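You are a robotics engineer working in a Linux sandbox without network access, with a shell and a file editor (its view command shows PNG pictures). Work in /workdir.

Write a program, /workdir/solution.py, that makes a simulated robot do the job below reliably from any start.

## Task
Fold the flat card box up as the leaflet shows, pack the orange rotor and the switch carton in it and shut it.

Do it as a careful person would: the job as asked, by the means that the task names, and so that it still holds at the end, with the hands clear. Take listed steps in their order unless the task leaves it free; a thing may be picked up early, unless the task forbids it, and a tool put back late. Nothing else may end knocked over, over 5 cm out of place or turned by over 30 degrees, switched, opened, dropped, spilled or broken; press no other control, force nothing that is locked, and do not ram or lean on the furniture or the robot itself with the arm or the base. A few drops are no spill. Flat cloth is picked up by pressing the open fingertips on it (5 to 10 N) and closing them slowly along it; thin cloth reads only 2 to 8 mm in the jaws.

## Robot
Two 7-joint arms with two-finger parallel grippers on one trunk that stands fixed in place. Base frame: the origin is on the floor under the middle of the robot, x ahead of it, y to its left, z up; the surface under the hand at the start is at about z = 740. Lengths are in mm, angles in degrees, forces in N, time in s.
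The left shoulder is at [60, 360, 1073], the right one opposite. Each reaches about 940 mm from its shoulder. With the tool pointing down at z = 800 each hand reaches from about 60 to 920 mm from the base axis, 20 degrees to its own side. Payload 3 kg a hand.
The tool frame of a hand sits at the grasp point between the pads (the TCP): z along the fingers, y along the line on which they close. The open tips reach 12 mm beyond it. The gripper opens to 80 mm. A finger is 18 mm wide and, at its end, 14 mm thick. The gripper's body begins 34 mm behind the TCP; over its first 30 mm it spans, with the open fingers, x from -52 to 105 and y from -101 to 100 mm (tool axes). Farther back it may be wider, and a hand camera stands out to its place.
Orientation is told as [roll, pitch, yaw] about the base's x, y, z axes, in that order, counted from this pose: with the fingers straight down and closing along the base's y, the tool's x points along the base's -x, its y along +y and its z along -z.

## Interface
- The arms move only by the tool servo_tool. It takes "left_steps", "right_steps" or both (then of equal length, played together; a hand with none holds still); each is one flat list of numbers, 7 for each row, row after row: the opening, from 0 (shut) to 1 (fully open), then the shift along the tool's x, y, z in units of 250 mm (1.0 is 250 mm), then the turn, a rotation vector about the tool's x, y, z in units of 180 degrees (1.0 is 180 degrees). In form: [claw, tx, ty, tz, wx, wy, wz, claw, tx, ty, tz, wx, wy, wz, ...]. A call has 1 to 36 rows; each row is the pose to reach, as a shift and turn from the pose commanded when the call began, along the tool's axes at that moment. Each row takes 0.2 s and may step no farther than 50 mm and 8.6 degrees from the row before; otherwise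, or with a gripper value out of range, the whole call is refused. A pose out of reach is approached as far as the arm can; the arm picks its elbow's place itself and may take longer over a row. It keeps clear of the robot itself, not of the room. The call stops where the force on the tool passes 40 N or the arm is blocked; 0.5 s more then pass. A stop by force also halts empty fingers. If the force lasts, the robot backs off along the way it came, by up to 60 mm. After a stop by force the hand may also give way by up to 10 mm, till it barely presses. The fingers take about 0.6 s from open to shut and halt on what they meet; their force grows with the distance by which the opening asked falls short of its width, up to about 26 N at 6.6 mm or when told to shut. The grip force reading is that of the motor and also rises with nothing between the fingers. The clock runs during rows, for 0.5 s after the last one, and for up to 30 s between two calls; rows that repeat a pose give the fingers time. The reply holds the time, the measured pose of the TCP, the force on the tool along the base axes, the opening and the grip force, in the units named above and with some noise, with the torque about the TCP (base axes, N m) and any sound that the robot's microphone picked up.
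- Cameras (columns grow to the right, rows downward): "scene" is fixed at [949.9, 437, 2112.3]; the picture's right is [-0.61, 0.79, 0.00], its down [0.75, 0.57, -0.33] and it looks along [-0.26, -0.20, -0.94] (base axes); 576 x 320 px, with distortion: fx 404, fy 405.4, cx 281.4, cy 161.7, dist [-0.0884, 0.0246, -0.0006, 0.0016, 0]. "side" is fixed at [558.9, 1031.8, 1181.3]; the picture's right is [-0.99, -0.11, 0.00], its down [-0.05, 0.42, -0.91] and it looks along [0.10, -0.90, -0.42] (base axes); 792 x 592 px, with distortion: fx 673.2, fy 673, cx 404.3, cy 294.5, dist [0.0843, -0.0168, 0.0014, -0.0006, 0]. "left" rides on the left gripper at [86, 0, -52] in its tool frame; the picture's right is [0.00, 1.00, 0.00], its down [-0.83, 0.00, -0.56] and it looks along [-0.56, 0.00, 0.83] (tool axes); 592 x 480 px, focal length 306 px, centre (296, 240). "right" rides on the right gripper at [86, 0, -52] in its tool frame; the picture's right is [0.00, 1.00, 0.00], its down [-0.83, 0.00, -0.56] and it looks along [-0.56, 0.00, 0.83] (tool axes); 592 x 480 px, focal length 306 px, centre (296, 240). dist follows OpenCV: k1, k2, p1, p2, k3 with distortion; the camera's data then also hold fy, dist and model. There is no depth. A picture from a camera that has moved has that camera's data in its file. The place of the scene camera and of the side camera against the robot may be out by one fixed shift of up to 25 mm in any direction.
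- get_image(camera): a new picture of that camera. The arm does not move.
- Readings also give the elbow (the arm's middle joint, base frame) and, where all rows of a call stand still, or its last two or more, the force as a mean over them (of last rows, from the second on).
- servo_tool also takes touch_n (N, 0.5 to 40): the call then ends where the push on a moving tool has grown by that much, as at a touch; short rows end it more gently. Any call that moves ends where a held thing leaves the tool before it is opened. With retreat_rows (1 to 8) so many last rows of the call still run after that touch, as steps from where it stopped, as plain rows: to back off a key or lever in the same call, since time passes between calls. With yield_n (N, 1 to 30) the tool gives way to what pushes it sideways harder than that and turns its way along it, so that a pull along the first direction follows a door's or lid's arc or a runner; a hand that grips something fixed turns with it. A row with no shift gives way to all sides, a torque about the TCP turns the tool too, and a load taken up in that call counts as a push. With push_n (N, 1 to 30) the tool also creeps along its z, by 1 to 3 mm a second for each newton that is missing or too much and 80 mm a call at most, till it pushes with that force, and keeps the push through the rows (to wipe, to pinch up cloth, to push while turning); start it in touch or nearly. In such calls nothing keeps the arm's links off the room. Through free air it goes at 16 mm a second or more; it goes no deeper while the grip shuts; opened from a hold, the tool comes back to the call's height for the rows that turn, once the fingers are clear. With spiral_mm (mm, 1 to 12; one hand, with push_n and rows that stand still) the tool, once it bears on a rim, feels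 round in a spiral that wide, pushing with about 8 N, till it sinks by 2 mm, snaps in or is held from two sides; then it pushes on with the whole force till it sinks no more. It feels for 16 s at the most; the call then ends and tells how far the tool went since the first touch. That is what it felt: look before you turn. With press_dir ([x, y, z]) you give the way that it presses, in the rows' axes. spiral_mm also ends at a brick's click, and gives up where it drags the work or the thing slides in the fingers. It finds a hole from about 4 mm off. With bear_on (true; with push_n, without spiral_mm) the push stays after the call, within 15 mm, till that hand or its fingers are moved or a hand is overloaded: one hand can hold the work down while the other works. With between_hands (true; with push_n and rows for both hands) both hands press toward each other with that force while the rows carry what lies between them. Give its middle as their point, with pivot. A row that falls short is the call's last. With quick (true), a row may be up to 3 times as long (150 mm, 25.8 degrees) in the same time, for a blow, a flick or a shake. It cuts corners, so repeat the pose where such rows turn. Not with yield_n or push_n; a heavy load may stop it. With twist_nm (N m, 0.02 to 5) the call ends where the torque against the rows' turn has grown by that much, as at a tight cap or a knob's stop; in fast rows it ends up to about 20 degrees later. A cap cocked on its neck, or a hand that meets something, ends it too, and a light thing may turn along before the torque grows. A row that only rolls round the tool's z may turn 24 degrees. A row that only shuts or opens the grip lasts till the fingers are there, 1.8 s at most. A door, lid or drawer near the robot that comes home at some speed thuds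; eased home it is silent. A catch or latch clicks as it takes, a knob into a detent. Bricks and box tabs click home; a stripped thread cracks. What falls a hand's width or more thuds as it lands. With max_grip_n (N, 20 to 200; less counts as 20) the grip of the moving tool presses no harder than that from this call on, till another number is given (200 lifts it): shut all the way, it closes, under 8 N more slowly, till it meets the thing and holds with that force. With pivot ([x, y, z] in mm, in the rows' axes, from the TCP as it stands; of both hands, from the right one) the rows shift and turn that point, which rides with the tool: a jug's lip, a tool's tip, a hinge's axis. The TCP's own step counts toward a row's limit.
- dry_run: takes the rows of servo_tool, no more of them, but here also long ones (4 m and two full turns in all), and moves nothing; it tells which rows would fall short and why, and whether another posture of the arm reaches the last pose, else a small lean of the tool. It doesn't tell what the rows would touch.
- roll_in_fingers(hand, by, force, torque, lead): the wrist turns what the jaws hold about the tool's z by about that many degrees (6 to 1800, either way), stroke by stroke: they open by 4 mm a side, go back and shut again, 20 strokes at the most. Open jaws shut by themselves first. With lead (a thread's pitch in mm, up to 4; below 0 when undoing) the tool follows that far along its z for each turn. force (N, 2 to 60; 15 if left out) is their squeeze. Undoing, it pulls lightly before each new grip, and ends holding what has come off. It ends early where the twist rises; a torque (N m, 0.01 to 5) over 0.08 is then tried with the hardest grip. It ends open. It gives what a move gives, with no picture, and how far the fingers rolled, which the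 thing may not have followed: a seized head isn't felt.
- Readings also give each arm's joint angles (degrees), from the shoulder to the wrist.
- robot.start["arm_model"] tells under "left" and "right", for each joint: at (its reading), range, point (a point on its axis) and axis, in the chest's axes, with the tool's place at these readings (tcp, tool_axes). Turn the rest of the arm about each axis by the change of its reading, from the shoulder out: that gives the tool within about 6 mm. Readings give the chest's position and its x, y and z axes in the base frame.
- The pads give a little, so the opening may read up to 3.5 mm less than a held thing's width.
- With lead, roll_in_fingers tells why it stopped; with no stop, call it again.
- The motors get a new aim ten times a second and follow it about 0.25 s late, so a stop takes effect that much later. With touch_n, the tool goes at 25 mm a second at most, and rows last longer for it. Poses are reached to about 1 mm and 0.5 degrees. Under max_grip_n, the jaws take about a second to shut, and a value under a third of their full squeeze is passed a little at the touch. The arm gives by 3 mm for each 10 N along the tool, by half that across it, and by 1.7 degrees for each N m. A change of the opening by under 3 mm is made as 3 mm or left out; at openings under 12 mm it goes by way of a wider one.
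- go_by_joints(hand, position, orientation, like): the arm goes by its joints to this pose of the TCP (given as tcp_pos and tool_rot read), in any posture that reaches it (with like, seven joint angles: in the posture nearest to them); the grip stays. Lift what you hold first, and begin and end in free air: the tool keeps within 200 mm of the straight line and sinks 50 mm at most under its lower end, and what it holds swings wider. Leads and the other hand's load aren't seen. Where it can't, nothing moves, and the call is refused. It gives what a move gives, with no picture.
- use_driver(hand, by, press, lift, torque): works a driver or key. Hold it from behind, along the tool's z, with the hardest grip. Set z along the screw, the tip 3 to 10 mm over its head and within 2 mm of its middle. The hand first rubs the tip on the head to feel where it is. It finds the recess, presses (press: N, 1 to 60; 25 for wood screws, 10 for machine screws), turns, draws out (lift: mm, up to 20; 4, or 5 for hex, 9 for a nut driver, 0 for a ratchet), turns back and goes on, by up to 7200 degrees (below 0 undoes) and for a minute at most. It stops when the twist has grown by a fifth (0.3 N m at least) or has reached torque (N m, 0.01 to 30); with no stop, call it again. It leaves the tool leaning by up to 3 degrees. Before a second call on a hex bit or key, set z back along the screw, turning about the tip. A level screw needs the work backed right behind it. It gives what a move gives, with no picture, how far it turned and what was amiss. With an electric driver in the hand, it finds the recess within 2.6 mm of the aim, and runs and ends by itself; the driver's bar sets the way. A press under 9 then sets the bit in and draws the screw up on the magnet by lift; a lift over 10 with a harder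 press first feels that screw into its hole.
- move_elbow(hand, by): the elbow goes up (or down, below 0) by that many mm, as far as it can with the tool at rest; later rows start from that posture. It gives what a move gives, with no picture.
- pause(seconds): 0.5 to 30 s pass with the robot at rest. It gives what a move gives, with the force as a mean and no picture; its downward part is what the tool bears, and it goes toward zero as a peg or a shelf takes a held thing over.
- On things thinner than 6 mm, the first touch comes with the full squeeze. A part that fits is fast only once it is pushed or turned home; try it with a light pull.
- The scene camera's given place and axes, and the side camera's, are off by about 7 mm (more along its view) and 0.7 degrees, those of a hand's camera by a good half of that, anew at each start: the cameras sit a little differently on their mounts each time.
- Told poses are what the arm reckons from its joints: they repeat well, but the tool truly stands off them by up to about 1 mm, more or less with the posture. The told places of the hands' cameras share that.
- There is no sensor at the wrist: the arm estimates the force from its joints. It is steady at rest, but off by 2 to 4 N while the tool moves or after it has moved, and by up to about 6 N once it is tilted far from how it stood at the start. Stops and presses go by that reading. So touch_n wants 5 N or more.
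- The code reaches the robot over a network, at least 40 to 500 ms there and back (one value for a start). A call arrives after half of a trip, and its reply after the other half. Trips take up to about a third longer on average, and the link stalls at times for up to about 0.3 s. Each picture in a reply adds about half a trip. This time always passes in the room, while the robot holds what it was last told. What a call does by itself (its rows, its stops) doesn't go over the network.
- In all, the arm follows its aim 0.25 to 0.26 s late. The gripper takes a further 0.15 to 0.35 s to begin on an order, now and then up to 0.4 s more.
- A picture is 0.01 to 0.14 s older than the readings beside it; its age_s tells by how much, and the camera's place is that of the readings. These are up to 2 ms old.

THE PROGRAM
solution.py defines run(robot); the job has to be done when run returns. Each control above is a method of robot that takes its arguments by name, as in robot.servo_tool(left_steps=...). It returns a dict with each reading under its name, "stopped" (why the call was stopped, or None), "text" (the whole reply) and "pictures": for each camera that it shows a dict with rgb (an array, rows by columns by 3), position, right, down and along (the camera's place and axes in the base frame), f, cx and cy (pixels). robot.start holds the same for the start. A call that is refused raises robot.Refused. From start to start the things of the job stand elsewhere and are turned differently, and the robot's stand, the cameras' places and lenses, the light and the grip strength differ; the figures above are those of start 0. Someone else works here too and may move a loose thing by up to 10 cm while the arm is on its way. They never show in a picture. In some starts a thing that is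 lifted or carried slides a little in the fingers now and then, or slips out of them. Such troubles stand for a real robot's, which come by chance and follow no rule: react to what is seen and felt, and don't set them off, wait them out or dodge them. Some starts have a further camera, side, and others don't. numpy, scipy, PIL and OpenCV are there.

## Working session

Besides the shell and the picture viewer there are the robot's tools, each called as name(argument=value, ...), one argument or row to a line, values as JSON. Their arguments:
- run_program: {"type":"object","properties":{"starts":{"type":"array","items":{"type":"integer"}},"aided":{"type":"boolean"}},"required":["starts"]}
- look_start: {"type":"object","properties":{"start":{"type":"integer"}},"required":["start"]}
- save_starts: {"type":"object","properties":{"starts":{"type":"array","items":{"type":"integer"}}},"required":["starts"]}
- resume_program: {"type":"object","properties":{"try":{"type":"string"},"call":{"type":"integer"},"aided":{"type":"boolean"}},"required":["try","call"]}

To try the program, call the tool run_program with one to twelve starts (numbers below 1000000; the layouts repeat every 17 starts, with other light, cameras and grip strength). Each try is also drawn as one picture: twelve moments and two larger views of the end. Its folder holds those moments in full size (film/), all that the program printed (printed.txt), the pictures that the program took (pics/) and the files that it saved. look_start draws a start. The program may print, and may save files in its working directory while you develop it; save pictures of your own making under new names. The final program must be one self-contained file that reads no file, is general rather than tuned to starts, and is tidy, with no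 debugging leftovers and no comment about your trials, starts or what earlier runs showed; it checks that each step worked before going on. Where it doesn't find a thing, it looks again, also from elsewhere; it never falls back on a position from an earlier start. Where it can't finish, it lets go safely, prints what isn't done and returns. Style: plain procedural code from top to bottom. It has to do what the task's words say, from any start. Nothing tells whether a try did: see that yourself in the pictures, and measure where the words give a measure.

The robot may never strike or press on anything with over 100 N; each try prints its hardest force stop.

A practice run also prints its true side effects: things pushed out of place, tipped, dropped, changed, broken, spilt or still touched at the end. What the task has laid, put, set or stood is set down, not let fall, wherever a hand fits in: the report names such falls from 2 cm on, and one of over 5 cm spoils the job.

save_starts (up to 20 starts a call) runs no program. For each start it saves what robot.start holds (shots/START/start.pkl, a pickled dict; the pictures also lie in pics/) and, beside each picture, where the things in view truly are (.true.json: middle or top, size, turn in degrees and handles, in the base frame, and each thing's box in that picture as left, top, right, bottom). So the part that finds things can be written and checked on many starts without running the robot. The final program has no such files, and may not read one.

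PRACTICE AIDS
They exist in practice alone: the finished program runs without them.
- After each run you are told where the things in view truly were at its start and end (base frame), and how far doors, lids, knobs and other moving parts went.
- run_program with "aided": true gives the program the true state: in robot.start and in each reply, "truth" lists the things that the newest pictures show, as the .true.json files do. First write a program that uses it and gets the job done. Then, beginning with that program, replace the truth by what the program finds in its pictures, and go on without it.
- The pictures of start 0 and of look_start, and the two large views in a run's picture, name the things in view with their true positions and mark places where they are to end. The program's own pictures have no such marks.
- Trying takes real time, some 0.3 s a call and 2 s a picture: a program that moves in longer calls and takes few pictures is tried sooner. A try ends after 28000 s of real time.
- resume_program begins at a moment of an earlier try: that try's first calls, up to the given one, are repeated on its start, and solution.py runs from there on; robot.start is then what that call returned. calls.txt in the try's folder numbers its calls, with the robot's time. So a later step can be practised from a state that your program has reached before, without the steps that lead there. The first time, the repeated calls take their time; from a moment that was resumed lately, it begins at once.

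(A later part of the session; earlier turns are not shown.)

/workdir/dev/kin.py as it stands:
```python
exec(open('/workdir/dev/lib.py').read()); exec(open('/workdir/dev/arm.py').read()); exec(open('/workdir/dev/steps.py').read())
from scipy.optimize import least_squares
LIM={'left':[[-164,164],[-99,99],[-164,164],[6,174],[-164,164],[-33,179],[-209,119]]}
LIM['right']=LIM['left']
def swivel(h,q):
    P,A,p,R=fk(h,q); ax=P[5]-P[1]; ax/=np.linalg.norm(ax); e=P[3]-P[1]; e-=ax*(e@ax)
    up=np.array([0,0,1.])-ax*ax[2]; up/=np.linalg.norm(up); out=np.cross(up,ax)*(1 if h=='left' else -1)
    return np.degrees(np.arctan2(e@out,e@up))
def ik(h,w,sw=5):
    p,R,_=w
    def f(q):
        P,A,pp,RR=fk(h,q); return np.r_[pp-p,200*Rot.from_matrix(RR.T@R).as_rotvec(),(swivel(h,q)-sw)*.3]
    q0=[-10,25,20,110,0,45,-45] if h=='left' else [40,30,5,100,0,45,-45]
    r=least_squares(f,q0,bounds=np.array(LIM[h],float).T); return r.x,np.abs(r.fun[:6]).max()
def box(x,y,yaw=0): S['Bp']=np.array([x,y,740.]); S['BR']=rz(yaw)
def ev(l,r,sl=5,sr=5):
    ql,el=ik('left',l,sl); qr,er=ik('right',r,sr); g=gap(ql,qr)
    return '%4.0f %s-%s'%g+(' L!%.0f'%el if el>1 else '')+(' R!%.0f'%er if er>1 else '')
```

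```bash
cd /workdir; ./mk truth; for s in 0 3 9; do python3 dev/mock.py $s 2>&1 | tail -2; done; head -30 runs/058_start11/calls.txt; python3 -c "
import json
for l in open('runs/058_start11/truth.jsonl'):
    d=json.loads(l); print(d['call'],d['cam'],end='; ')
"; cat runs/058_start11/pics/004_left.json
```

```text
shuttlid #387 t=768 box 560 127 0.0 sw-1/2
{}
GIVEUP the rotor lies too far away
{}
GIVEUP the rotor lies too far away
{}
1 1.1 s servo_tool
2 3.2 s servo_tool
3 3.5 s get_image
4 3.9 s get_image
5 4.2 s get_image
6 8.3 s servo_tool
7 10.2 s servo_tool
8 12.0 s servo_tool
9 13.8 s servo_tool
10 15.1 s servo_tool
11 16.3 s servo_tool
12 20.7 s servo_tool
13 22.0 s servo_tool
14 23.8 s servo_tool
15 26.1 s servo_tool
16 26.4 s get_image
17 26.7 s get_image
18 28.8 s servo_tool
19 30.6 s servo_tool
20 32.4 s servo_tool
21 33.7 s servo_tool
22 34.9 s servo_tool
23 36.2 s servo_tool
24 38.0 s servo_tool
25 39.8 s servo_tool
26 42.5 s servo_tool
27 42.7 s get_image
28 43.1 s get_image
29 47.2 s servo_tool
30 47.4 s get_image
3 scene; 4 left; 5 right; 16 left; 17 right; 27 left; 28 right; 30 left; 31 right; 34 left; 35 right; 52 left; 53 right; 70 left; 71 right; 80 left; 81 right; 108 left; 109 right; 137 left; 138 right; 185 left; 186 right; 225 left; 226 right; {"position": [426.7, 258.5, 1126.8], "right": [-0.0023, 1.0, -0.0021], "down": [0.9119, 0.003, 0.4102], "along": [0.4102, -0.0009, -0.912], "f": 306.0, "cx": 296.0, "cy": 240.0, "age_s": 0.023}
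```

run_program(
  starts=[0,2,3,5,9,14],
  aided=true,
)

```text
start 0: the program ran to its end; ended at 333 s after 215 calls; force stops 5, the hardest at 46 N; side effects: none; picture: runs/061_start0/film.png
truly, at the start (base frame, mm): flat card box middle [639.0, 216.0, 741.0], turned 23.0 degrees; orange rotor middle [727.0, -183.0, 749.0], turned 5.0 degrees; flat card box inside top [638.0, 217.0, 743.0], turned 23.0 degrees; switch carton middle [779.0, -59.0, 749.0], turned 52.0 degrees; flat card box left back ear middle [487.0, 274.0, 741.0], turned to 0.0 degrees (shut 90.0, open 0.0); flat card box back wall middle [595.0, 320.0, 741.0], turned to -0.0 degrees (shut 90.0, open 0.0); flat card box left side middle [530.0, 170.0, 741.0], turned to 0.0 degrees (shut 90.0, open 0.0); flat card box left lid wing middle [453.0, 381.0, 741.0], turned to 0.0 degrees (shut 90.0, open 0.0); flat card box lid middle [553.0, 420.0, 741.0], turned to -0.0 degrees (shut 90.0, open 0.0); flat card box left front ear middle [574.0, 66.0, 741.0], turned to -0.0 degrees (shut 90.0, open 0.0); flat card box right back ear middle [704.0, 365.0, 741.0], turned to 0.0 degrees (shut 90.0, open 0.0); flat card box front wall middle [683.0, 111.0, 741.0], turned to -0.0 degrees (shut 90.0, open 0.0); flat card box right side middle [748.0, 262.0, 741.0], turned to -0.0 degrees (shut 90.0, open 0.0); flat card box inner wall middle [706.0, 57.0, 741.0], turned to -0.0 degrees (shut 90.0, open 0.0); flat card box wall top middle [695.0, 84.0, 741.0], turned to -0.0 degrees (shut 90.0, open 0.0); flat card box right lid wing middle [651.0, 465.0, 741.0], turned to 0.0 degrees (shut 90.0, open 0.0)
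truly, at the end (base frame, mm): flat card box middle [601.0, 165.0, 743.0], turned 14.0 degrees; orange rotor middle [727.0, -183.0, 749.0], turned 5.0 degrees; flat card box inside top [601.0, 167.0, 744.0], turned 14.0 degrees; switch carton middle [779.0, -59.0, 749.0], turned 52.0 degrees; flat card box right front ear middle [691.0, 101.0, 778.0], turned to 86.7 degrees (shut 90.0, open 0.0); flat card box front wall middle [628.0, 56.0, 744.0], turned to 0.2 degrees (shut 90.0, open 0.0); flat card box wall top middle [636.0, 27.0, 745.0], turned to -0.0 degrees (shut 90.0, open 0.0); flat card box left back ear middle [479.0, 251.0, 768.0], turned to -1.2 degrees (shut 90.0, open 0.0); flat card box back wall middle [574.0, 275.0, 742.0], turned to 0.4 degrees (shut 90.0, open 0.0); flat card box inner wall middle [643.0, -2.0, 745.0], turned to -0.0 degrees (shut 90.0, open 0.0); flat card box lid middle [548.0, 380.0, 742.0], turned to 0.2 degrees (shut 90.0, open 0.0); flat card box right back ear middle [671.0, 299.0, 767.0], turned to -0.8 degrees (shut 90.0, open 0.0); flat card box left front ear middle [499.0, 54.0, 763.0], turned to -88.6 degrees (shut 90.0, open 0.0); flat card box left side middle [507.0, 142.0, 769.0], turned to 77.0 degrees (shut 90.0, open 0.0); flat card box left lid wing middle [443.0, 358.0, 742.0], turned to -0.0 degrees (shut 90.0, open 0.0); flat card box right lid wing middle [652.0, 409.0, 742.0], turned to 0.1 degrees (shut 90.0, open 0.0)
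truly, parts that move: flat card box left back ear turns from 90 (shut) to 0 (open) degrees: 0 at the start, -2.7 to 0 on the way, -1.2 at the end; flat card box back wall turns from 90 (shut) to 0 (open) degrees: -0 at the start, -0.7 to 1.2 on the way, 0.4 at the end; flat card box left side turns from 90 (shut) to 0 (open) degrees: 0 at the start, -1.4 to 136.5 on the way, 77 at the end; flat card box left lid wing turns from 90 (shut) to 0 (open) degrees: 0 at the start, 0 to 0 on the way, -0 at the end; flat card box lid turns from 90 (shut) to 0 (open) degrees: -0 at the start, -0 to 0.5 on the way, 0.2 at the end; flat card box left front ear turns from 90 (shut) to 0 (open) degrees: -0 at the start, -140 to -0 on the way, -88.6 at the end; flat card box right back ear turns from 90 (shut) to 0 (open) degrees: 0 at the start, -0.8 to 0 on the way, -0.8 at the end; flat card box front wall turns from 90 (shut) to 0 (open) degrees: -0 at the start, -0 to 0.7 on the way, 0.2 at the end
bringing the blank into reach: stopped in row 8 (left hand): the force on the tool passed its limit at 41 N (the readings are from after the stop); the commanded pose is now the measured one
bringing the blank into reach: stopped in row 6 (left hand): the force on the tool passed its limit at 40 N (the readings are from after the stop); the commanded pose is now the measured one
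bringing the blank into reach: stopped in row 4 (left hand): the force on the tool passed its limit at 40 N (the readings are from after the stop); the commanded pose is now the measured one
bringing the blank into reach: stopped in row 4 (left hand): the force on the tool passed its limit at 40 N (the readings are from after the stop); the commanded pose is now the measured one
folding the front ears: stopped in row 3 (right hand): the force on the tool passed its limit at 46 N (the readings are from after the stop); the commanded pose is now the measured one
Not done: folding the front ears, and what follows it.

start 2: the program ran to its end; ended at 680 s after 358 calls; force stops 0; side effects: none; picture: runs/061_start2/film.png
truly, at the start (base frame, mm): flat card box middle [634.0, 163.0, 741.0], turned -19.0 degrees; orange rotor middle [766.0, -55.0, 749.0], turned -87.0 degrees; flat card box inside top [635.0, 164.0, 743.0], turned -19.0 degrees; switch carton middle [793.0, -183.0, 749.0], turned 155.0 degrees; flat card box left side middle [523.0, 202.0, 741.0], turned to 0.0 degrees (shut 90.0, open 0.0); flat card box left back ear middle [561.0, 308.0, 741.0], turned to 0.0 degrees (shut 90.0, open 0.0); flat card box back wall middle [672.0, 269.0, 741.0], turned to -0.0 degrees (shut 90.0, open 0.0); flat card box left front ear middle [486.0, 96.0, 741.0], turned to -0.0 degrees (shut 90.0, open 0.0); flat card box left lid wing middle [608.0, 410.0, 741.0], turned to 0.0 degrees (shut 90.0, open 0.0); flat card box inner wall middle [577.0, 0.0, 741.0], turned to -0.0 degrees (shut 90.0, open 0.0); flat card box wall top middle [587.0, 28.0, 741.0], turned to -0.0 degrees (shut 90.0, open 0.0); flat card box front wall middle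 [597.0, 56.0, 741.0], turned to -0.0 degrees (shut 90.0, open 0.0); flat card box lid middle [708.0, 371.0, 741.0], turned to 0.0 degrees (shut 90.0, open 0.0); flat card box right front ear middle [708.0, 17.0, 741.0], turned to -0.0 degrees (shut 90.0, open 0.0); flat card box right side middle [746.0, 123.0, 741.0], turned to 0.0 degrees (shut 90.0, open 0.0); flat card box right back ear middle [783.0, 229.0, 741.0], turned to 0.0 degrees (shut 90.0, open 0.0)
truly, at the end (base frame, mm): flat card box middle [560.0, 137.0, 741.0], turned 1.0 degrees; orange rotor middle [594.0, 166.0, 752.0], turned -45.0 degrees; flat card box inside top [560.0, 138.0, 743.0], turned 1.0 degrees; switch carton middle [524.0, 119.0, 752.0], turned -89.0 degrees; flat card box wall top middle [561.0, 53.0, 795.0], turned to 87.9 degrees (shut 90.0, open 0.0); flat card box lid flap middle [561.0, 61.0, 776.0], turned to 88.4 degrees (shut 90.0, open 0.0); flat card box front wall middle [561.0, 50.0, 768.0], turned to 89.5 degrees (shut 90.0, open 0.0); flat card box inner wall middle [561.0, 57.0, 769.0], turned to 91.3 degrees (shut 90.0, open 0.0); flat card box right front ear middle [624.0, 54.0, 768.0], turned to 89.6 degrees (shut 90.0, open 0.0); flat card box left front ear middle [499.0, 52.0, 768.0], turned to 89.6 degrees (shut 90.0, open 0.0); flat card box lid middle [560.0, 144.0, 796.0], turned to 91.1 degrees (shut 90.0, open 0.0); flat card box back wall middle [559.0, 224.0, 768.0], turned to 87.5 degrees (shut 90.0, open 0.0); flat card box left back ear middle [496.0, 219.0, 768.0], turned to 89.5 degrees (shut 90.0, open 0.0); flat card box right back ear middle [621.0, 221.0, 768.0], turned to 89.5 degrees (shut 90.0, open 0.0); flat card box right lid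 wing middle [647.0, 141.0, 776.0], turned to 89.4 degrees (shut 90.0, open 0.0); flat card box left lid wing middle [473.0, 139.0, 776.0], turned to 89.6 degrees (shut 90.0, open 0.0)
truly, parts that move: flat card box left side turns from 90 (shut) to 0 (open) degrees: 0 at the start, -0.1 to 135.9 on the way, 89.1 at the end; flat card box left back ear turns from 90 (shut) to 0 (open) degrees: 0 at the start, -1.9 to 169.2 on the way, 89.5 at the end; flat card box back wall turns from 90 (shut) to 0 (open) degrees: -0 at the start, -0.1 to 90.5 on the way, 87.5 at the end; flat card box left front ear turns from 90 (shut) to 0 (open) degrees: -0 at the start, -1.9 to 153.8 on the way, 89.6 at the end; flat card box left lid wing turns from 90 (shut) to 0 (open) degrees: 0 at the start, 0 to 167.7 on the way, 89.6 at the end; flat card box inner wall turns from 90 (shut) to 0 (open) degrees: -0 at the start, -0 to 100.7 on the way, 91.3 at the end; flat card box wall top turns from 90 (shut) to 0 (open) degrees: -0 at the start, -0.2 to 96.8 on the way, 87.9 at the end; flat card box front wall turns from 90 (shut) to 0 (open) degrees: -0 at the start, -0 to 90.5 on the way, 89.5 at the end
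The box is folded, packed and shut.

start 3: the program ran to its end; ended at 74 s after 57 calls; force stops 0; side effects: none; picture: runs/061_start3/film.png
truly, at the start (base frame, mm): flat card box middle [665.0, 265.0, 741.0], turned -4.0 degrees; orange rotor middle [864.0, -49.0, 749.0], turned -44.0 degrees; flat card box inside top [665.0, 267.0, 743.0], turned -4.0 degrees; switch carton middle [631.0, -104.0, 749.0], turned 140.0 degrees; flat card box left side middle [547.0, 274.0, 741.0], turned to 0.0 degrees (shut 90.0, open 0.0); flat card box left back ear middle [556.0, 387.0, 741.0], turned to 0.0 degrees (shut 90.0, open 0.0); flat card box left front ear middle [538.0, 162.0, 741.0], turned to -0.0 degrees (shut 90.0, open 0.0); flat card box back wall middle [673.0, 378.0, 741.0], turned to -0.0 degrees (shut 90.0, open 0.0); flat card box left lid wing middle [574.0, 498.0, 741.0], turned to 0.0 degrees (shut 90.0, open 0.0); flat card box front wall middle [656.0, 152.0, 741.0], turned to -0.0 degrees (shut 90.0, open 0.0); flat card box wall top middle [654.0, 123.0, 741.0], turned to -0.0 degrees (shut 90.0, open 0.0); flat card box inner wall middle [651.0, 93.0, 741.0], turned to -0.0 degrees (shut 90.0, open 0.0); flat card box lid middle [682.0, 486.0, 741.0], turned to 0.0 degrees (shut 90.0, open 0.0); flat card box right side middle [782.0, 256.0, 741.0], turned to 0.0 degrees (shut 90.0, open 0.0); flat card box right back ear middle [791.0, 369.0, 741.0], turned to 0.0 degrees (shut 90.0, open 0.0)
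truly, at the end (base frame, mm): flat card box middle [607.0, 222.0, 742.0], turned -2.0 degrees; orange rotor middle [767.0, -86.0, 749.0], turned -44.0 degrees; flat card box inside top [607.0, 223.0, 743.0], turned -2.0 degrees; switch carton middle [631.0, -104.0, 749.0], turned 140.0 degrees; flat card box front wall middle [603.0, 108.0, 742.0], turned to 0.0 degrees (shut 90.0, open 0.0); flat card box wall top middle [602.0, 79.0, 742.0], turned to 0.0 degrees (shut 90.0, open 0.0); flat card box lid middle [616.0, 443.0, 741.0], turned to 0.0 degrees (shut 90.0, open 0.0); flat card box back wall middle [611.0, 335.0, 741.0], turned to -0.0 degrees (shut 90.0, open 0.0); flat card box inner wall middle [600.0, 49.0, 742.0], turned to 0.0 degrees (shut 90.0, open 0.0); flat card box left front ear middle [485.0, 114.0, 742.0], turned to 0.0 degrees (shut 90.0, open 0.0); flat card box right front ear middle [721.0, 105.0, 742.0], turned to 0.0 degrees (shut 90.0, open 0.0); flat card box left lid wing middle [508.0, 450.0, 742.0], turned to 0.1 degrees (shut 90.0, open 0.0); flat card box right lid wing middle [723.0, 442.0, 742.0], turned to 0.0 degrees (shut 90.0, open 0.0); flat card box left back ear middle [493.0, 339.0, 742.0], turned to 0.0 degrees (shut 90.0, open 0.0); flat card box right back ear middle [729.0, 330.0, 742.0], turned to 0.0 degrees (shut 90.0, open 0.0); flat card box lid flap middle [620.0, 546.0, 742.0], turned to 0.0 degrees (shut 90.0, open 0.0)
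truly, parts that move: flat card box left side turns from 90 (shut) to 0 (open) degrees: 0 at the start, 0 to 0 on the way, 0 at the end; flat card box left back ear turns from 90 (shut) to 0 (open) degrees: 0 at the start, 0 to 0 on the way, 0 at the end; flat card box left front ear turns from 90 (shut) to 0 (open) degrees: -0 at the start, -0 to -0 on the way, 0 at the end; flat card box back wall turns from 90 (shut) to 0 (open) degrees: -0 at the start, -0 to -0 on the way, -0 at the end; flat card box left lid wing turns from 90 (shut) to 0 (open) degrees: 0 at the start, 0 to 0.1 on the way, 0.1 at the end; flat card box front wall turns from 90 (shut) to 0 (open) degrees: -0 at the start, -0 to -0 on the way, 0 at the end; flat card box wall top turns from 90 (shut) to 0 (open) degrees: -0 at the start, -0 to -0 on the way, 0 at the end; flat card box inner wall turns from 90 (shut) to 0 (open) degrees: -0 at the start, -0 to -0 on the way, 0 at the end
Not done: finding room for the carton beside the box, and what follows it.

start 5: the program ran to its end; ended at 841 s after 430 calls; force stops 0; side effects: none; picture: runs/061_start5/film.png
truly, at the start (base frame, mm): flat card box middle [746.0, 295.0, 741.0], turned 17.0 degrees; orange rotor middle [747.0, -68.0, 749.0], turned -125.0 degrees; flat card box inside top [745.0, 297.0, 743.0], turned 17.0 degrees; switch carton middle [609.0, -36.0, 749.0], turned -30.0 degrees; flat card box left back ear middle [600.0, 368.0, 741.0], turned to 0.0 degrees (shut 90.0, open 0.0); flat card box left side middle [633.0, 260.0, 741.0], turned to 0.0 degrees (shut 90.0, open 0.0); flat card box left lid wing middle [577.0, 478.0, 741.0], turned to 0.0 degrees (shut 90.0, open 0.0); flat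 card box left front ear middle [666.0, 153.0, 741.0], turned to -0.0 degrees (shut 90.0, open 0.0); flat card box back wall middle [713.0, 403.0, 741.0], turned to -0.0 degrees (shut 90.0, open 0.0); flat card box lid middle [681.0, 507.0, 741.0], turned to 0.0 degrees (shut 90.0, open 0.0); flat card box front wall middle [779.0, 187.0, 741.0], turned to -0.0 degrees (shut 90.0, open 0.0)
truly, at the end (base frame, mm): flat card box middle [607.0, 81.0, 741.0], turned -1.0 degrees; orange rotor middle [643.0, 108.0, 752.0], turned -45.0 degrees; flat card box inside top [607.0, 83.0, 743.0], turned -1.0 degrees; switch carton middle [572.0, 63.0, 752.0], turned 89.0 degrees; flat card box wall top middle [606.0, -3.0, 795.0], turned to 88.5 degrees (shut 90.0, open 0.0); flat card box lid flap middle [606.0, 5.0, 774.0], turned to 88.1 degrees (shut 90.0, open 0.0); flat card box front wall middle [606.0, -6.0, 768.0], turned to 89.5 degrees (shut 90.0, open 0.0); flat card box inner wall middle [606.0, 1.0, 769.0], turned to 90.7 degrees (shut 90.0, open 0.0); flat card box right front ear middle [668.0, -4.0, 768.0], turned to 89.6 degrees (shut 90.0, open 0.0); flat card box left front ear middle [543.0, -2.0, 768.0], turned to 89.6 degrees (shut 90.0, open 0.0); flat card box lid middle [607.0, 88.0, 795.0], turned to 91.6 degrees (shut 90.0, open 0.0); flat card box back wall middle [608.0, 168.0, 768.0], turned to 88.0 degrees (shut 90.0, open 0.0); flat card box left back ear middle [546.0, 165.0, 768.0], turned to 89.5 degrees (shut 90.0, open 0.0); flat card box right back ear middle [671.0, 163.0, 768.0], turned to 89.5 degrees (shut 90.0, open 0.0); flat card box right lid wing middle [694.0, 83.0, 774.0], turned to 90.1 degrees (shut 90.0, open 0.0); flat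 card box left lid wing middle [520.0, 85.0, 774.0], turned to 88.6 degrees (shut 90.0, open 0.0)
truly, parts that move: flat card box left back ear turns from 90 (shut) to 0 (open) degrees: 0 at the start, -2.9 to 172 on the way, 89.5 at the end; flat card box left side turns from 90 (shut) to 0 (open) degrees: 0 at the start, 0 to 136.6 on the way, 89.2 at the end; flat card box left lid wing turns from 90 (shut) to 0 (open) degrees: 0 at the start, 0 to 165.1 on the way, 88.6 at the end; flat card box left front ear turns from 90 (shut) to 0 (open) degrees: -0 at the start, -2.8 to 153 on the way, 89.6 at the end; flat card box back wall turns from 90 (shut) to 0 (open) degrees: -0 at the start, -0.2 to 90.5 on the way, 88 at the end; flat card box lid turns from 90 (shut) to 0 (open) degrees: 0 at the start, -0.6 to 91.6 on the way, 91.6 at the end; flat card box front wall turns from 90 (shut) to 0 (open) degrees: -0 at the start, -0 to 90.5 on the way, 89.5 at the end; flat card box wall top turns from 90 (shut) to 0 (open) degrees: -0 at the start, -0.2 to 98 on the way, 88.5 at the end
The box is folded, packed and shut.

start 9: the program ran to its end; ended at 654 s after 396 calls; force stops 0; side effects: none; picture: runs/061_start9/film.png
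truly, at the start (base frame, mm): flat card box middle [655.0, -17.0, 741.0], turned -7.0 degrees; orange rotor middle [915.0, -151.0, 749.0], turned -81.0 degrees; flat card box inside top [655.0, -15.0, 743.0], turned -7.0 degrees; switch carton middle [570.0, -297.0, 749.0], turned 144.0 degrees; flat card box inner wall middle [635.0, -188.0, 741.0], turned to -0.0 degrees (shut 90.0, open 0.0); flat card box left front ear middle [525.0, -115.0, 741.0], turned to -0.0 degrees (shut 90.0, open 0.0); flat card box wall top middle [639.0, -159.0, 741.0], turned to -0.0 degrees (shut 90.0, open 0.0); flat card box front wall middle [642.0, -129.0, 741.0], turned to -0.0 degrees (shut 90.0, open 0.0); flat card box left back ear middle [550.0, 109.0, 741.0], turned to 0.0 degrees (shut 90.0, open 0.0); flat card box back wall middle [668.0, 96.0, 741.0], turned to -0.0 degrees (shut 90.0, open 0.0); flat card box left lid wing middle [574.0, 219.0, 741.0], turned to 0.0 degrees (shut 90.0, open 0.0); flat card box lid middle [680.0, 203.0, 741.0], turned to 0.0 degrees (shut 90.0, open 0.0); flat card box left side middle [537.0, -3.0, 741.0], turned to 0.0 degrees (shut 90.0, open 0.0); flat card box right front ear middle [759.0, -142.0, 741.0], turned to -0.0 degrees (shut 90.0, open 0.0); flat card box right back ear middle [785.0, 82.0, 741.0], turned to 0.0 degrees (shut 90.0, open 0.0); flat card box right lid wing middle [787.0, 194.0, 741.0], turned to 0.0 degrees (shut 90.0, open 0.0)
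truly, at the end (base frame, mm): flat card box middle [601.0, 87.0, 741.0], turned 0.0 degrees; orange rotor middle [635.0, 115.0, 752.0], turned -45.0 degrees; flat card box inside top [601.0, 89.0, 743.0], turned 0.0 degrees; switch carton middle [565.0, 68.0, 752.0], turned -90.0 degrees; flat card box wall top middle [601.0, 4.0, 795.0], turned to 87.4 degrees (shut 90.0, open 0.0); flat card box lid flap middle [601.0, 12.0, 772.0], turned to 87.4 degrees (shut 90.0, open 0.0); flat card box front wall middle [601.0, 1.0, 768.0], turned to 89.5 degrees (shut 90.0, open 0.0); flat card box inner wall middle [601.0, 8.0, 769.0], turned to 91.8 degrees (shut 90.0, open 0.0); flat card box right front ear middle [663.0, 4.0, 768.0], turned to 89.6 degrees (shut 90.0, open 0.0); flat card box left front ear middle [538.0, 4.0, 768.0], turned to 89.6 degrees (shut 90.0, open 0.0); flat card box lid middle [601.0, 94.0, 794.0], turned to 92.3 degrees (shut 90.0, open 0.0); flat card box back wall middle [601.0, 175.0, 768.0], turned to 87.7 degrees (shut 90.0, open 0.0); flat card box right back ear middle [663.0, 171.0, 768.0], turned to 89.6 degrees (shut 90.0, open 0.0); flat card box left back ear middle [538.0, 171.0, 768.0], turned to 89.6 degrees (shut 90.0, open 0.0); flat card box right lid wing middle [688.0, 91.0, 774.0], turned to 89.4 degrees (shut 90.0, open 0.0); flat card box left lid wing middle [513.0, 91.0, 774.0], turned to 88.5 degrees (shut 90.0, open 0.0)
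truly, parts that move: flat card box inner wall turns from 90 (shut) to 0 (open) degrees: -0 at the start, -1.4 to 103.6 on the way, 91.8 at the end; flat card box left front ear turns from 90 (shut) to 0 (open) degrees: -0 at the start, -2.2 to 153 on the way, 89.6 at the end; flat card box wall top turns from 90 (shut) to 0 (open) degrees: -0 at the start, -0.2 to 98.2 on the way, 87.4 at the end; flat card box front wall turns from 90 (shut) to 0 (open) degrees: -0 at the start, -0 to 90.5 on the way, 89.5 at the end; flat card box left back ear turns from 90 (shut) to 0 (open) degrees: 0 at the start, -2.3 to 168.9 on the way, 89.6 at the end; flat card box back wall turns from 90 (shut) to 0 (open) degrees: -0 at the start, -0.1 to 90.5 on the way, 87.7 at the end; flat card box left lid wing turns from 90 (shut) to 0 (open) degrees: 0 at the start, 0 to 166.8 on the way, 88.5 at the end; flat card box lid turns from 90 (shut) to 0 (open) degrees: 0 at the start, -0.5 to 92.3 on the way, 92.3 at the end
The box is folded, packed and shut.

start 14: the program ran to its end; ended at 454 s after 273 calls; force stops 0; side effects: none; picture: runs/061_start14/film.png
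truly, at the start (base frame, mm): flat card box middle [569.0, 142.0, 741.0], turned 15.0 degrees; orange rotor middle [770.0, -194.0, 749.0], turned -74.0 degrees; flat card box inside top [569.0, 143.0, 743.0], turned 15.0 degrees; switch carton middle [427.0, -231.0, 749.0], turned -97.0 degrees; flat card box right back ear middle [655.0, 280.0, 741.0], turned to 0.0 degrees (shut 90.0, open 0.0); flat card box back wall middle [541.0, 251.0, 741.0], turned to -0.0 degrees (shut 90.0, open 0.0); flat card box right lid wing middle [616.0, 386.0, 741.0], turned to 0.0 degrees (shut 90.0, open 0.0); flat card box right side middle [684.0, 172.0, 741.0], turned to 0.0 degrees (shut 90.0, open 0.0); flat card box lid middle [513.0, 356.0, 741.0], turned to 0.0 degrees (shut 90.0, open 0.0); leaflet middle [859.0, 189.0, 873.0], turned -95.0 degrees; flat card box left back ear middle [427.0, 220.0, 741.0], turned to 0.0 degrees (shut 90.0, open 0.0); flat card box left lid wing middle [408.0, 331.0, 741.0], turned to 0.0 degrees (shut 90.0, open 0.0); flat card box lid flap middle [487.0, 456.0, 741.0], turned to 0.0 degrees (shut 90.0, open 0.0); flat card box left side middle [455.0, 111.0, 741.0], turned to 0.0 degrees (shut 90.0, open 0.0); flat card box right front ear middle [712.0, 63.0, 741.0], turned to -0.0 degrees (shut 90.0, open 0.0); flat card box front wall middle [598.0, 32.0, 741.0], turned to -0.0 degrees (shut 90.0, open 0.0)
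truly, at the end (base frame, mm): flat card box middle [448.0, 125.0, 742.0], turned 16.0 degrees; orange rotor middle [770.0, -194.0, 749.0], turned -74.0 degrees; flat card box inside top [447.0, 127.0, 743.0], turned 16.0 degrees; switch carton middle [427.0, -231.0, 749.0], turned -97.0 degrees; flat card box back wall middle [417.0, 234.0, 742.0], turned to -0.0 degrees (shut 90.0, open 0.0); flat card box lid middle [388.0, 338.0, 741.0], turned to 0.0 degrees (shut 90.0, open 0.0); flat card box right back ear middle [485.0, 223.0, 768.0], turned to 88.8 degrees (shut 90.0, open 0.0); flat card box left back ear middle [365.0, 189.0, 768.0], turned to 88.5 degrees (shut 90.0, open 0.0); flat card box right lid wing middle [471.0, 365.0, 762.0], turned to 89.6 degrees (shut 90.0, open 0.0); flat card box left lid wing middle [284.0, 312.0, 742.0], turned to 0.1 degrees (shut 90.0, open 0.0); flat card box lid flap middle [360.0, 438.0, 742.0], turned to 0.1 degrees (shut 90.0, open 0.0); flat card box right side middle [536.0, 150.0, 768.0], turned to 89.2 degrees (shut 90.0, open 0.0); flat card box left side middle [359.0, 100.0, 768.0], turned to 89.2 degrees (shut 90.0, open 0.0); flat card box wall top middle [470.0, 45.0, 795.0], turned to 88.8 degrees (shut 90.0, open 0.0); flat card box inner wall middle [469.0, 48.0, 769.0], turned to 90.4 degrees (shut 90.0, open 0.0); flat card box front wall middle [471.0, 41.0, 768.0], turned to 89.5 degrees (shut 90.0, open 0.0)
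truly, parts that move: flat card box right back ear turns from 90 (shut) to 0 (open) degrees: 0 at the start, -1 to 172 on the way, 88.8 at the end; flat card box back wall turns from 90 (shut) to 0 (open) degrees: -0 at the start, -1.6 to 0.7 on the way, -0 at the end; flat card box right lid wing turns from 90 (shut) to 0 (open) degrees: 0 at the start, 0 to 169.1 on the way, 89.6 at the end; flat card box right side turns from 90 (shut) to 0 (open) degrees: 0 at the start, 0 to 135.1 on the way, 89.2 at the end; flat card box lid turns from 90 (shut) to 0 (open) degrees: 0 at the start, -0.5 to 0.9 on the way, 0 at the end; flat card box left back ear turns from 90 (shut) to 0 (open) degrees: 0 at the start, -1.5 to 168.4 on the way, 88.5 at the end; flat card box left lid wing turns from 90 (shut) to 0 (open) degrees: 0 at the start, 0 to 0.1 on the way, 0.1 at the end; flat card box lid flap turns from 90 (shut) to 0 (open) degrees: 0 at the start, 0 to 0.1 on the way, 0.1 at the end
folding the wings: a pose is out of reach
Not done: a pose is out of reach, and what follows it.
```

```bash
cd /workdir; dev/L 061 | cut -c1-150
```

```text
# 061_start0
surve #5 t=3 box 639 216 22.8 sw-1/-0 
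bringblankintoreach #16 t=22 box 553 210 19.5 sw0/8 
TROUBLE bringing the blank into reach stopped in row 8 (left hand): the force on the tool passed its limit at 41 N (the readings are from after the 
bringblankintoreach #31 t=44 box 559 211 12.8 sw-0/8 
TROUBLE bringing the blank into reach stopped in row 6 (left hand): the force on the tool passed its limit at 40 N (the readings are from after the 
bringblankintoreach #45 t=65 box 561 211 8.8 sw-0/8 
TROUBLE bringing the blank into reach stopped in row 4 (left hand): the force on the tool passed its limit at 40 N (the readings are from after the 
bringblankintoreach #59 t=85 box 563 211 6.9 sw0/9 
TROUBLE bringing the blank into reach stopped in row 4 (left hand): the force on the tool passed its limit at 40 N (the readings are from after the 
bringblankintoreach #73 t=106 box 563 213 4.8 sw0/9 
bringblankintoreach #88 t=126 box 561 212 2.1 sw1/10 
calib #95 t=134 box 561 212 2.1 sw0/10 
bringblankintoplace #109 t=154 box 564 135 1.1 sw1/9 
liftifarside #128 t=185 box 563 136 1.5 sw1/8 Fs=30
liftinearside #147 t=215 box 566 137 1.8 sw1/10 Ns=29
creassides #157 t=236 box 566 137 2.8 sw1/10 Ns=76 Fs=75 NF=-1 NB=-1
TROUBLE folding the front ears stopped in row 3 (right hand): the force on the tool passed its limit at 46 N (the readings are from after the
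foldifrontears #179 t=273 box 579 144 6.7 sw1/11 Ns=60 Fs=72 NF=-4 FF=87
foldifrontears #197 t=303 box 593 155 11.1 sw2/12 Ns=74 NF=-85
foldifrontears #215 t=333 box 601 165 13.9 sw2/14 Ns=77 NF=-89
GIVEUP folding the front ears
# 061_start14
surve #5 t=3 box 569 142 14.8 sw-1/-0 
bringblankintoreach #19 t=26 box 464 147 4.1 sw-3/3 
bringblankintoreach #33 t=43 box 457 142 1.2 sw-3/3 
calib #40 t=51 box 457 142 1.2 sw-3/3 
liftifarside #59 t=79 box 455 142 1.9 sw-4/3 Fs=30
liftinearside #78 t=108 box 459 144 2.6 sw-4/4 Ns=29
creassides #88 t=126 box 459 144 3.3 sw-5/4 Ns=75 Fs=75 NF=-1 FF=-1 NB=-1 FB=-1
foldifrontears #117 t=176 box 459 145 3.1 sw-7/4 Ns=74 NF=81 FF=81
foldibackears #147 t=228 box 459 145 3.1 sw-7/5 Fs=74 NB=89 FB=89
foldiandlockifrontwall #204 t=332 box 447 122 14.3 sw-7/4 Ns=80 Fs=80 NF=84 FF=84 fw=51 wt=49 iw=60
foldiandlockifrontwall #247 t=404 box 447 124 14.3 sw-10/1 Ns=89 Fs=89 NF=90 FF=90 fw=90 wt=89 iw=90
TROUBLE folding the wings a pose is out of reach
GIVEUP a pose is out of reach
# 061_start2
surve #5 t=2 box 634 163 -19.4 sw-1/-0 
bringblankintoreach #21 t=32 box 544 223 -0.3 sw0/7 
calib #28 t=41 box 544 223 -0.3 sw0/8 
bringblankintoplace #42 t=63 box 553 135 0.2 sw0/7 
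liftifarside #62 t=97 box 551 135 0.5 sw1/7 Fs=30
liftinearside #81 t=128 box 553 136 0.8 sw1/7 Ns=30
creassides #91 t=151 box 552 135 1.2 sw1/8 Ns=76 Fs=75 NF=-1 NB=-1
foldifrontears #120 t=206 box 554 136 1.5 sw1/8 Ns=74 NF=84 FF=84
foldibackears #149 t=262 box 555 137 1.3 sw1/9 NB=90 FB=90
foldiandlockifrontwall #198 t=359 box 557 140 1.2 sw1/8 Ns=89 Fs=89 NF=90 FF=90 fw=90 wt=87 iw=92
foldiwings #240 t=444 box 560 141 1.0 sw2/9 Nw=90 Fw=90
foldiflap #276 t=512 box 560 141 1.3 sw2/9 flap=55
raisibackwall #293 t=546 box 560 140 1.0 sw1/9 bw=25 flap=50
packicarto #310 t=579 box 560 140 1.0 sw1/9 rotor 203 -199 -42 carton -36 -17 -89
packirotor #327 t=611 box 560 140 1.0 sw1/9 rotor 33 27 1 carton -36 -17 -89
shuttlid #358 t=679 box 560 137 1.0 sw-0/11 bw=88 lid=91 flap=88
# 061_start3
surve #5 t=2 box 665 265 -4.3 sw-1/-0 
bringblankintoreach #16 t=19 box 611 221 -5.5 sw0/7 
bringblankintoreach #30 t=37 box 607 222 -2.2 sw0/7 
calib #37 t=45 box 607 222 -2.2 sw1/8 
drawirotorneare #47 t=59 box 607 222 -2.2 sw1/7 rotor 819 -67 1 carton 631 -104 140
drawirotorneare #57 t=74 box 607 222 -2.2 sw1/7 rotor 767 -86 1 carton 631 -104 140
GIVEUP finding room for the carton beside the box
# 061_start5
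surve #5 t=3 box 746 295 17.0 sw-1/-0 
bringblankintoreach #18 t=29 box 581 224 11.0 sw1/5 
bringblankintoreach #32 t=52 box 604 236 3.1 sw1/5 
bringblankintoreach #46 t=74 box 604 235 1.5 sw1/5 
calib #53 t=84 box 604 235 1.5 sw1/5 
movinrotoraside #68 t=111 box 604 235 1.5 sw1/4 rotor 761 -90 -80 carton 609 -36 -30
movincartoaside #83 t=141 box 604 235 1.5 sw1/4 rotor 761 -90 -80 carton 650 -160 -30
bringblankintoplace #97 t=165 box 605 132 0.2 sw2/4 
liftifarside #116 t=200 box 603 132 0.5 sw2/4 Fs=30
liftinearside #135 t=234 box 606 133 0.8 sw2/4 Ns=29
creassides #145 t=258 box 605 132 1.7 sw2/5 Ns=76 Fs=75 NF=-1 NB=-1
foldifrontears #174 t=316 box 605 132 1.7 sw3/5 Ns=75 Fs=74 NF=83 FF=83
foldibackears #204 t=376 box 606 133 1.6 sw3/5 NB=92 FB=91
foldiandlockifrontwall #251 t=472 box 607 135 1.8 sw3/5 Ns=89 Fs=89 NF=90 FF=90 fw=90 wt=88 iw=91
sliditraywithireach #260 t=490 box 607 97 -0.3 sw4/4 
sliditraywithireach #269 t=508 box 607 83 -0.1 sw4/3 
foldiwings #312 t=598 box 607 82 -1.0 sw5/4 Nw=89 Fw=91
foldiflap #347 t=665 box 607 83 -0.8 sw6/4 flap=54
raisibackwall #365 t=703 box 608 83 -1.0 sw3/3 bw=24 flap=50
packicarto #382 t=738 box 608 83 -1.0 sw3/5 rotor 156 -170 -80 carton -35 -19 89
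packirotor #399 t=770 box 608 83 -1.0 sw3/5 rotor 35 28 -1 carton -35 -19 89
shuttlid #430 t=840 box 607 81 -1.0 sw0/7 NB=90 FB=90 bw=88 lid=92 flap=88
# 061_start9
surve #5 t=3 box 655 -17 -6.5 sw0/-1 
bringblankintoreach #21 t=27 box 598 167 1.6 sw1/5 
bringblankintoreach #35 t=45 box 597 139 0.4 sw1/5 
calib #42 t=53 box 597 139 0.4 sw2/6 
drawirotorneare #52 t=69 box 597 139 0.4 sw1/6 rotor 863 -164 -35 carton 570 -297 144
drawirotorneare #62 t=84 box 597 139 0.4 sw1/6 rotor 811 -177 -34 carton 570 -297 144
liftifarside #82 t=113 box 595 139 0.9 sw2/6 Fs=29
liftinearside #102 t=141 box 597 140 1.3 sw2/7 Ns=29
creassides #112 t=160 box 597 141 1.7 sw2/7 Ns=76 Fs=75 NF=-1 FF=-1 NB=-1 FB=-1
foldifrontears #141 t=209 box 597 141 1.8 sw2/7 Ns=74 Fs=74 NF=82 FF=82
foldibackears #170 t=258 box 598 141 1.6 sw2/7 NB=90 FB=88
foldiandlockifrontwall #217 t=339 box 599 144 1.5 sw3/7 Ns=89 Fs=89 NF=90 FF=90 fw=90 wt=87 iw=92
sliditraywithireach #226 t=354 box 598 105 0.3 sw3/6 
sliditraywithireach #235 t=369 box 598 91 0 sw3/5 
foldiwings #279 t=448 box 601 92 -0.1 sw5/5 Nw=89 Fw=90
foldiflap #314 t=506 box 602 92 -0.1 sw5/5 flap=55
raisibackwall #331 t=536 box 602 91 0.0 sw3/6 bw=24 flap=50
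packicarto #348 t=565 box 602 91 0.0 sw3/8 rotor 209 -268 -34 carton -36 -19 -90
packirotor #365 t=592 box 602 91 0.0 sw3/7 rotor 34 27 0 carton -36 -19 -90
shuttlid #396 t=654 box 601 87 0.0 sw-0/9 FB=90 bw=88 lid=92 flap=87
```

```bash
cd /workdir; dev/D 061_start0 5 60 170; echo; dev/D 061_start0 157 200 170
```

```text
== surve #5 box 639 216 22.8 sw-1/-0 
drag0 #10 L 9 18 4.7 F -6 1 10 w40 sw4/5 | 0 0 y23 
drag1 #11 L -15 19 5.2 F 2 1 8 w40 sw7/5 | -6 -1 y20 
home out 1 #14 sw0/8 | -7 -1 y19 
== bringblankintoreach #16 box 553 210 19.5 sw0/8 
drag0 #25 L -10 213 4.9 F -1 -1 14 w39 R 0 -11 5.1 F 0 -1 11 w40 sw5/18 | 0 0 y19 
 >> stopped in row 8 (left hand): the force on the tool passed its limit at 41 N 
trouble #26 L -27 208 5.0 F -5 1 0 w40 R 1 -13 5.0 F 1 0 0 w40 sw2/15 | -1 0 y13 
home out -1 #29 sw-0/8 | -1 0 y13 
== bringblankintoreach #31 box 559 211 12.8 sw-0/8 
drag0 #39 L -7 212 4.9 F -4 1 11 w40 R 0 -11 5.1 F -2 -4 12 w40 sw4/17 | 0 0 y13 
 >> stopped in row 6 (left hand): the force on the tool passed its limit at 40 N 
trouble #40 L -9 210 5.1 F -5 1 3 w40 R 4 -12 5.1 F 1 0 1 w40 sw2/15 | 1 0 y9 
home out 0 #43 sw-0/8 | 1 0 y9 
== bringblankintoreach #45 box 561 211 8.8 sw-0/8 
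drag0 #53 L -4 212 5.0 F -2 1 10 w40 R 0 -10 5.0 F -4 -2 11 w40 sw4/17 | 1 -1 y9 
 >> stopped in row 4 (left hand): the force on the tool passed its limit at 40 N 
trouble #54 L -12 211 5.3 F -2 2 0 w40 R 3 -10 5.2 F 1 0 0 w40 sw3/15 | 3 0 y7 
home out 1 #57 sw0/9 | 3 0 y7 
== bringblankintoreach #59 box 563 211 6.9 sw0/9 

== creassides #157 box 566 137 2.8 sw1/10 Ns=76 Fs=75 NF=-1 NB=-1
hold #162 L 0 156 5.9 F -3 -2 17 w80 sw12/10 | 0 0 y3 
swung #165 L 0 156 5.9 F -3 -2 17 w80 R 12 -75 21.0 F 0 0 1 w56 sw12/13 | -5 -1 y1 Fs=83 FF=132
pinch #169 L 0 156 5.9 F -4 -1 17 w80 R 82 -53 20.5 F 1 0 0 w23 sw12/15 | -5 -1 y1 Fs=79 FF=160
 >> stopped in row 3 (right hand): the force on the tool passed its limit at 46 N 
trouble #174 L 1 157 6.3 F -1 0 0 w80 R -88 -129 43.1 F 1 1 -1 w56 sw12/10 | 13 7 y7 Ns=59 Fs=72 NF=-4 FF=87
home out 6 #177 sw1/11 | 13 7 y7 Ns=60
== foldifrontears #179 box 579 144 6.7 sw1/11 Ns=60 Fs=72 NF=-4 FF=87
hold #183 L -1 156 5.9 F -7 1 20 w80 sw14/11 | 0 0 y7 
swung #186 L -1 156 5.9 F -2 -1 18 w80 R -11 -75 23.1 F 1 -1 1 w56 sw14/14 | 1 1 y7 Ns=55 NF=-6
pinch #190 L 1 161 6.1 F 1 7 15 w79 R -82 -59 22.0 F -3 -12 4 w32 sw14/13 | 16 11 y11 Ns=92 NF=-140
home out 9 #195 sw2/12 | 15 9 y11 Ns=74 NF=-85
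== foldifrontears #197 box 593 155 11.1 sw2/12 Ns=74 NF=-85
```

```bash
cd /workdir; dev/D 061_start14 147 262 190
```

```text
== foldibackears #147 box 459 145 3.1 sw-7/5 Fs=74 NB=89 FB=89
ears held #160 L 1 86 45.6 F -5 0 20 w49 R 0 -214 130.6 F 0 0 1 sw8/1 | 0 0 y3 Ns=87 Fs=86 NB=88 FB=88
 table 0.5 sag -0.1 #164 L 2 86 45.4 F -4 2 20 w49 R 0 -216 1.1 F -1 -7 6 sw8/1 | 1 0 y3 
 creep d0 z-0.4 #165 L 2 86 45.4 F -4 2 20 w49 R -1 -211 0.8 F 1 -7 6 sw8/1 | 1 0 y3 
 creep d-2 z-0.4 #166 L 2 86 45.4 F -4 2 19 w49 R 0 -211 0.9 F 1 -10 6 sw8/1 | 1 0 y3 
 creep d-4 z-0.4 #167 L 2 86 45.4 F -4 2 19 w49 R 0 -210 0.9 F -1 -15 8 sw8/1 | 1 0 y3 
t34 #168 L 2 86 45.5 F -4 1 20 w49 R 0 -164 84.5 F 0 -7 3 sw8/2 | 1 1 y3 NB=89 fw=34 wt=23 iw=14
t46 #172 L 2 86 45.4 F -3 1 19 w49 R 0 -135 85.2 F 1 -5 3 sw8/6 | 1 2 y3 NF=86 FF=86 FB=90 fw=56 wt=18 iw=9
psi25 #176 L 3 86 44.7 F -4 1 20 w49 R 0 -78 61.1 F -1 -5 3 w42 sw8/20 | 1 2 y3 Fs=88 NF=90 FF=90 NB=90 fw=90 wt=51 iw=12
B z30 w38 #178 L 2 86 43.3 F -3 1 15 w47 R 0 -67 34.0 F 1 -2 5 w38 sw9/3 gap21 block-body | 1 2 y3 Ns=89 Fs=89 wt=91 iw=34
B z24 w30 #179 L 2 86 43.3 F -2 1 15 w47 R 0 -71 26.4 F -1 -2 5 w30 sw8/1 gap20 block-body | 1 2 y3 iw=52
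B z15 w27 #180 L 2 86 43.5 F -3 0 16 w48 R 0 -72 16.9 F 0 0 4 w26 sw8/1 | 1 3 y3 NB=92 FB=92 fw=89 iw=66
B z14 w22 #183 L 0 145 97.7 F 0 0 0 w52 R 0 -76 14.9 F 0 -1 3 w23 sw1/1 | 1 1 y3 NB=89 FB=89 wt=93 iw=69
B z14 w17 #184 L 0 145 97.7 F 0 0 0 w52 R 0 -78 15.0 F 0 -1 3 w21 sw1/2 | 1 0 y3 wt=87 iw=77
B z13 w13 #185 L 0 145 97.7 F 0 0 0 w52 R -1 -79 15.0 F -1 0 5 w18 sw1/2 | 1 0 y3 wt=79 iw=89
B z8 w13 #186 L 0 145 97.8 F 0 0 0 w52 R -1 -79 15.0 F -5 -3 16 w18 sw1/1 | 1 0 y3 fw=90 wt=77 iw=90
w7.5 #188 L 0 145 97.8 F 0 0 0 w52 R 0 -81 12.2 F -2 -6 18 w11 sw1/1 | 1 2 y3 Ns=88 Fs=88 wt=70 iw=108
palm 5 #190 L 0 145 97.7 F -1 0 1 w52 R 0 -82 12.2 F 1 -1 0 w16 sw1/1 | 0 1 y3 
w7.5 #192 L 0 145 97.7 F -1 0 1 w52 R 0 -81 12.3 F -1 0 1 w9 sw1/1 | 1 2 y3 wt=72
palm 5 #194 L 0 145 97.8 F -1 1 1 w52 R 1 -80 12.2 F -4 -4 15 w16 sw1/1 | 1 2 y3 wt=70
w7.5 #196 L 0 145 97.7 F -1 0 1 w52 R 1 -81 12.3 F -2 -2 8 w10 sw1/1 | 2 2 y3 
palm 5 #198 L 0 145 97.8 F 0 0 1 w52 R 1 -81 11.8 F -3 -4 14 w17 sw1/1 | 2 -1 y3 wt=75 iw=96
palm 0 #199 L 0 145 98.0 F 0 0 1 w52 R 1 -80 11.7 F -7 -8 25 w17 sw1/1 | 2 -1 y3 
home out -39 #202 sw-7/4 | -14 -22 y14 Ns=80 Fs=80 NF=84 FF=84 fw=51 wt=49 iw=60
== foldiandlockifrontwall #204 box 447 122 14.3 sw-7/4 Ns=80 Fs=80 NF=84 FF=84 fw=51 wt=49 iw=60
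ears held #218 L 1 85 41.6 F -2 0 21 w47 R 0 -214 130.2 F -1 -1 0 sw10/1 | 1 0 y14 Ns=92 Fs=92 NF=88 FF=87 fw=50
gathered #222 L 1 85 41.7 F -2 0 21 w48 R 0 -71 55.6 F 1 -2 1 w42 sw10/10 | 1 1 y14 NF=90 FF=90 NB=90 fw=87
B z30 w38 #224 L 1 85 42.0 F -2 0 22 w48 R 0 -69 32.4 F 0 -3 5 w36 sw10/-1 gap20 head-head | 1 1 y14 fw=90 wt=59 iw=74
B z24 w30 #225 L 1 85 42.1 F -1 0 23 w48 R 0 -72 24.7 F 2 -3 3 w30 sw10/-3 gap20 block-body | 1 1 y14 wt=65 iw=83
B z15 w27 #226 L 1 85 42.1 F -1 0 22 w48 R 0 -74 15.7 F -1 -2 5 w27 sw10/-3 | 1 1 y14 wt=68 iw=90
B z14 w22 #229 L 0 145 94.7 F -1 0 0 w52 R 0 -75 14.3 F 1 0 2 w21 sw-1/-3 | 0 3 y14 Ns=88 Fs=88 NB=89 fw=89 wt=70 iw=95
B z14 w17 #230 L 0 145 94.7 F 0 -1 0 w52 R 0 -79 14.2 F 0 -1 0 w17 sw-1/-3 | 0 2 y14 wt=71 iw=99
B z13 w13 #231 L 0 145 94.7 F 0 -1 0 w52 R 0 -80 13.9 F 0 1 1 w15 sw-1/-3 | 1 1 y14 iw=101
B z8 w13 #232 L 0 145 94.7 F 0 0 0 w52 R 1 -80 12.3 F 1 -2 10 w15 sw-1/-3 | 1 1 y14 
w7.5 #234 L 0 145 94.8 F 0 -1 0 w52 R 1 -80 12.2 F -2 -4 18 w14 sw-1/-3 | 1 1 y14 iw=102
palm 5 #236 L 0 145 94.7 F 0 0 0 w52 R 1 -81 12.5 F -1 0 1 w16 sw-1/-3 | 2 0 y14 wt=73 iw=99
w7.5 #238 L 0 145 94.7 F 0 0 0 w52 R 0 -81 12.3 F -1 -2 1 w9 sw-1/-3 | 0 3 y14 fw=90 iw=108
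 >> heard: click, click
palm 5 #240 L 0 145 94.8 F -1 0 1 w52 R 0 -80 10.9 F -4 0 15 w16 sw-1/-3 | 0 2 y14 Ns=89 Fs=89 wt=81 iw=98
palm 0 #241 L 0 145 94.9 F -1 0 0 w52 R 0 -79 10.2 F -9 -3 25 w16 sw-1/-3 | 0 2 y14 wt=89 iw=90
home out -77 #244 sw-14/1 | 0 2 y14 
elbow #245 sw-10/1 | 0 2 y14 
== foldiandlockifrontwall #247 box 447 124 14.3 sw-10/1 Ns=89 Fs=89 NF=90 FF=90 fw=90 wt=89 iw=90
hold #254 L 1 340 130.2 F -1 0 1 R -1 171 5.8 F -5 -7 20 w50 sw2/11 | 0 0 y14 
 table 0.1 sag 0.3 #259 L 150 262 3.2 F 0 0 2 R -1 171 5.8 F -4 -5 20 w50 sw2/11 | 0 0 y14 
 creep d-1 z-0.4 #260 L 144 262 3.0 F 3 0 2 R -1 171 5.8 F -4 -5 20 w50 sw2/11 | 1 0 y14 
 creep d-4 z-0.4 #261 L 144 263 3.2 F 7 3 1 R -1 172 6.1 F -3 -5 20 w50 sw2/11 | 1 1 y15 
 creep d-7 z-0.4 #262 L 142 264 3.8 F 11 5 -1 R -2 172 6.1 F -5 -6 21 w50 sw2/11 | 2 1 y15 
```

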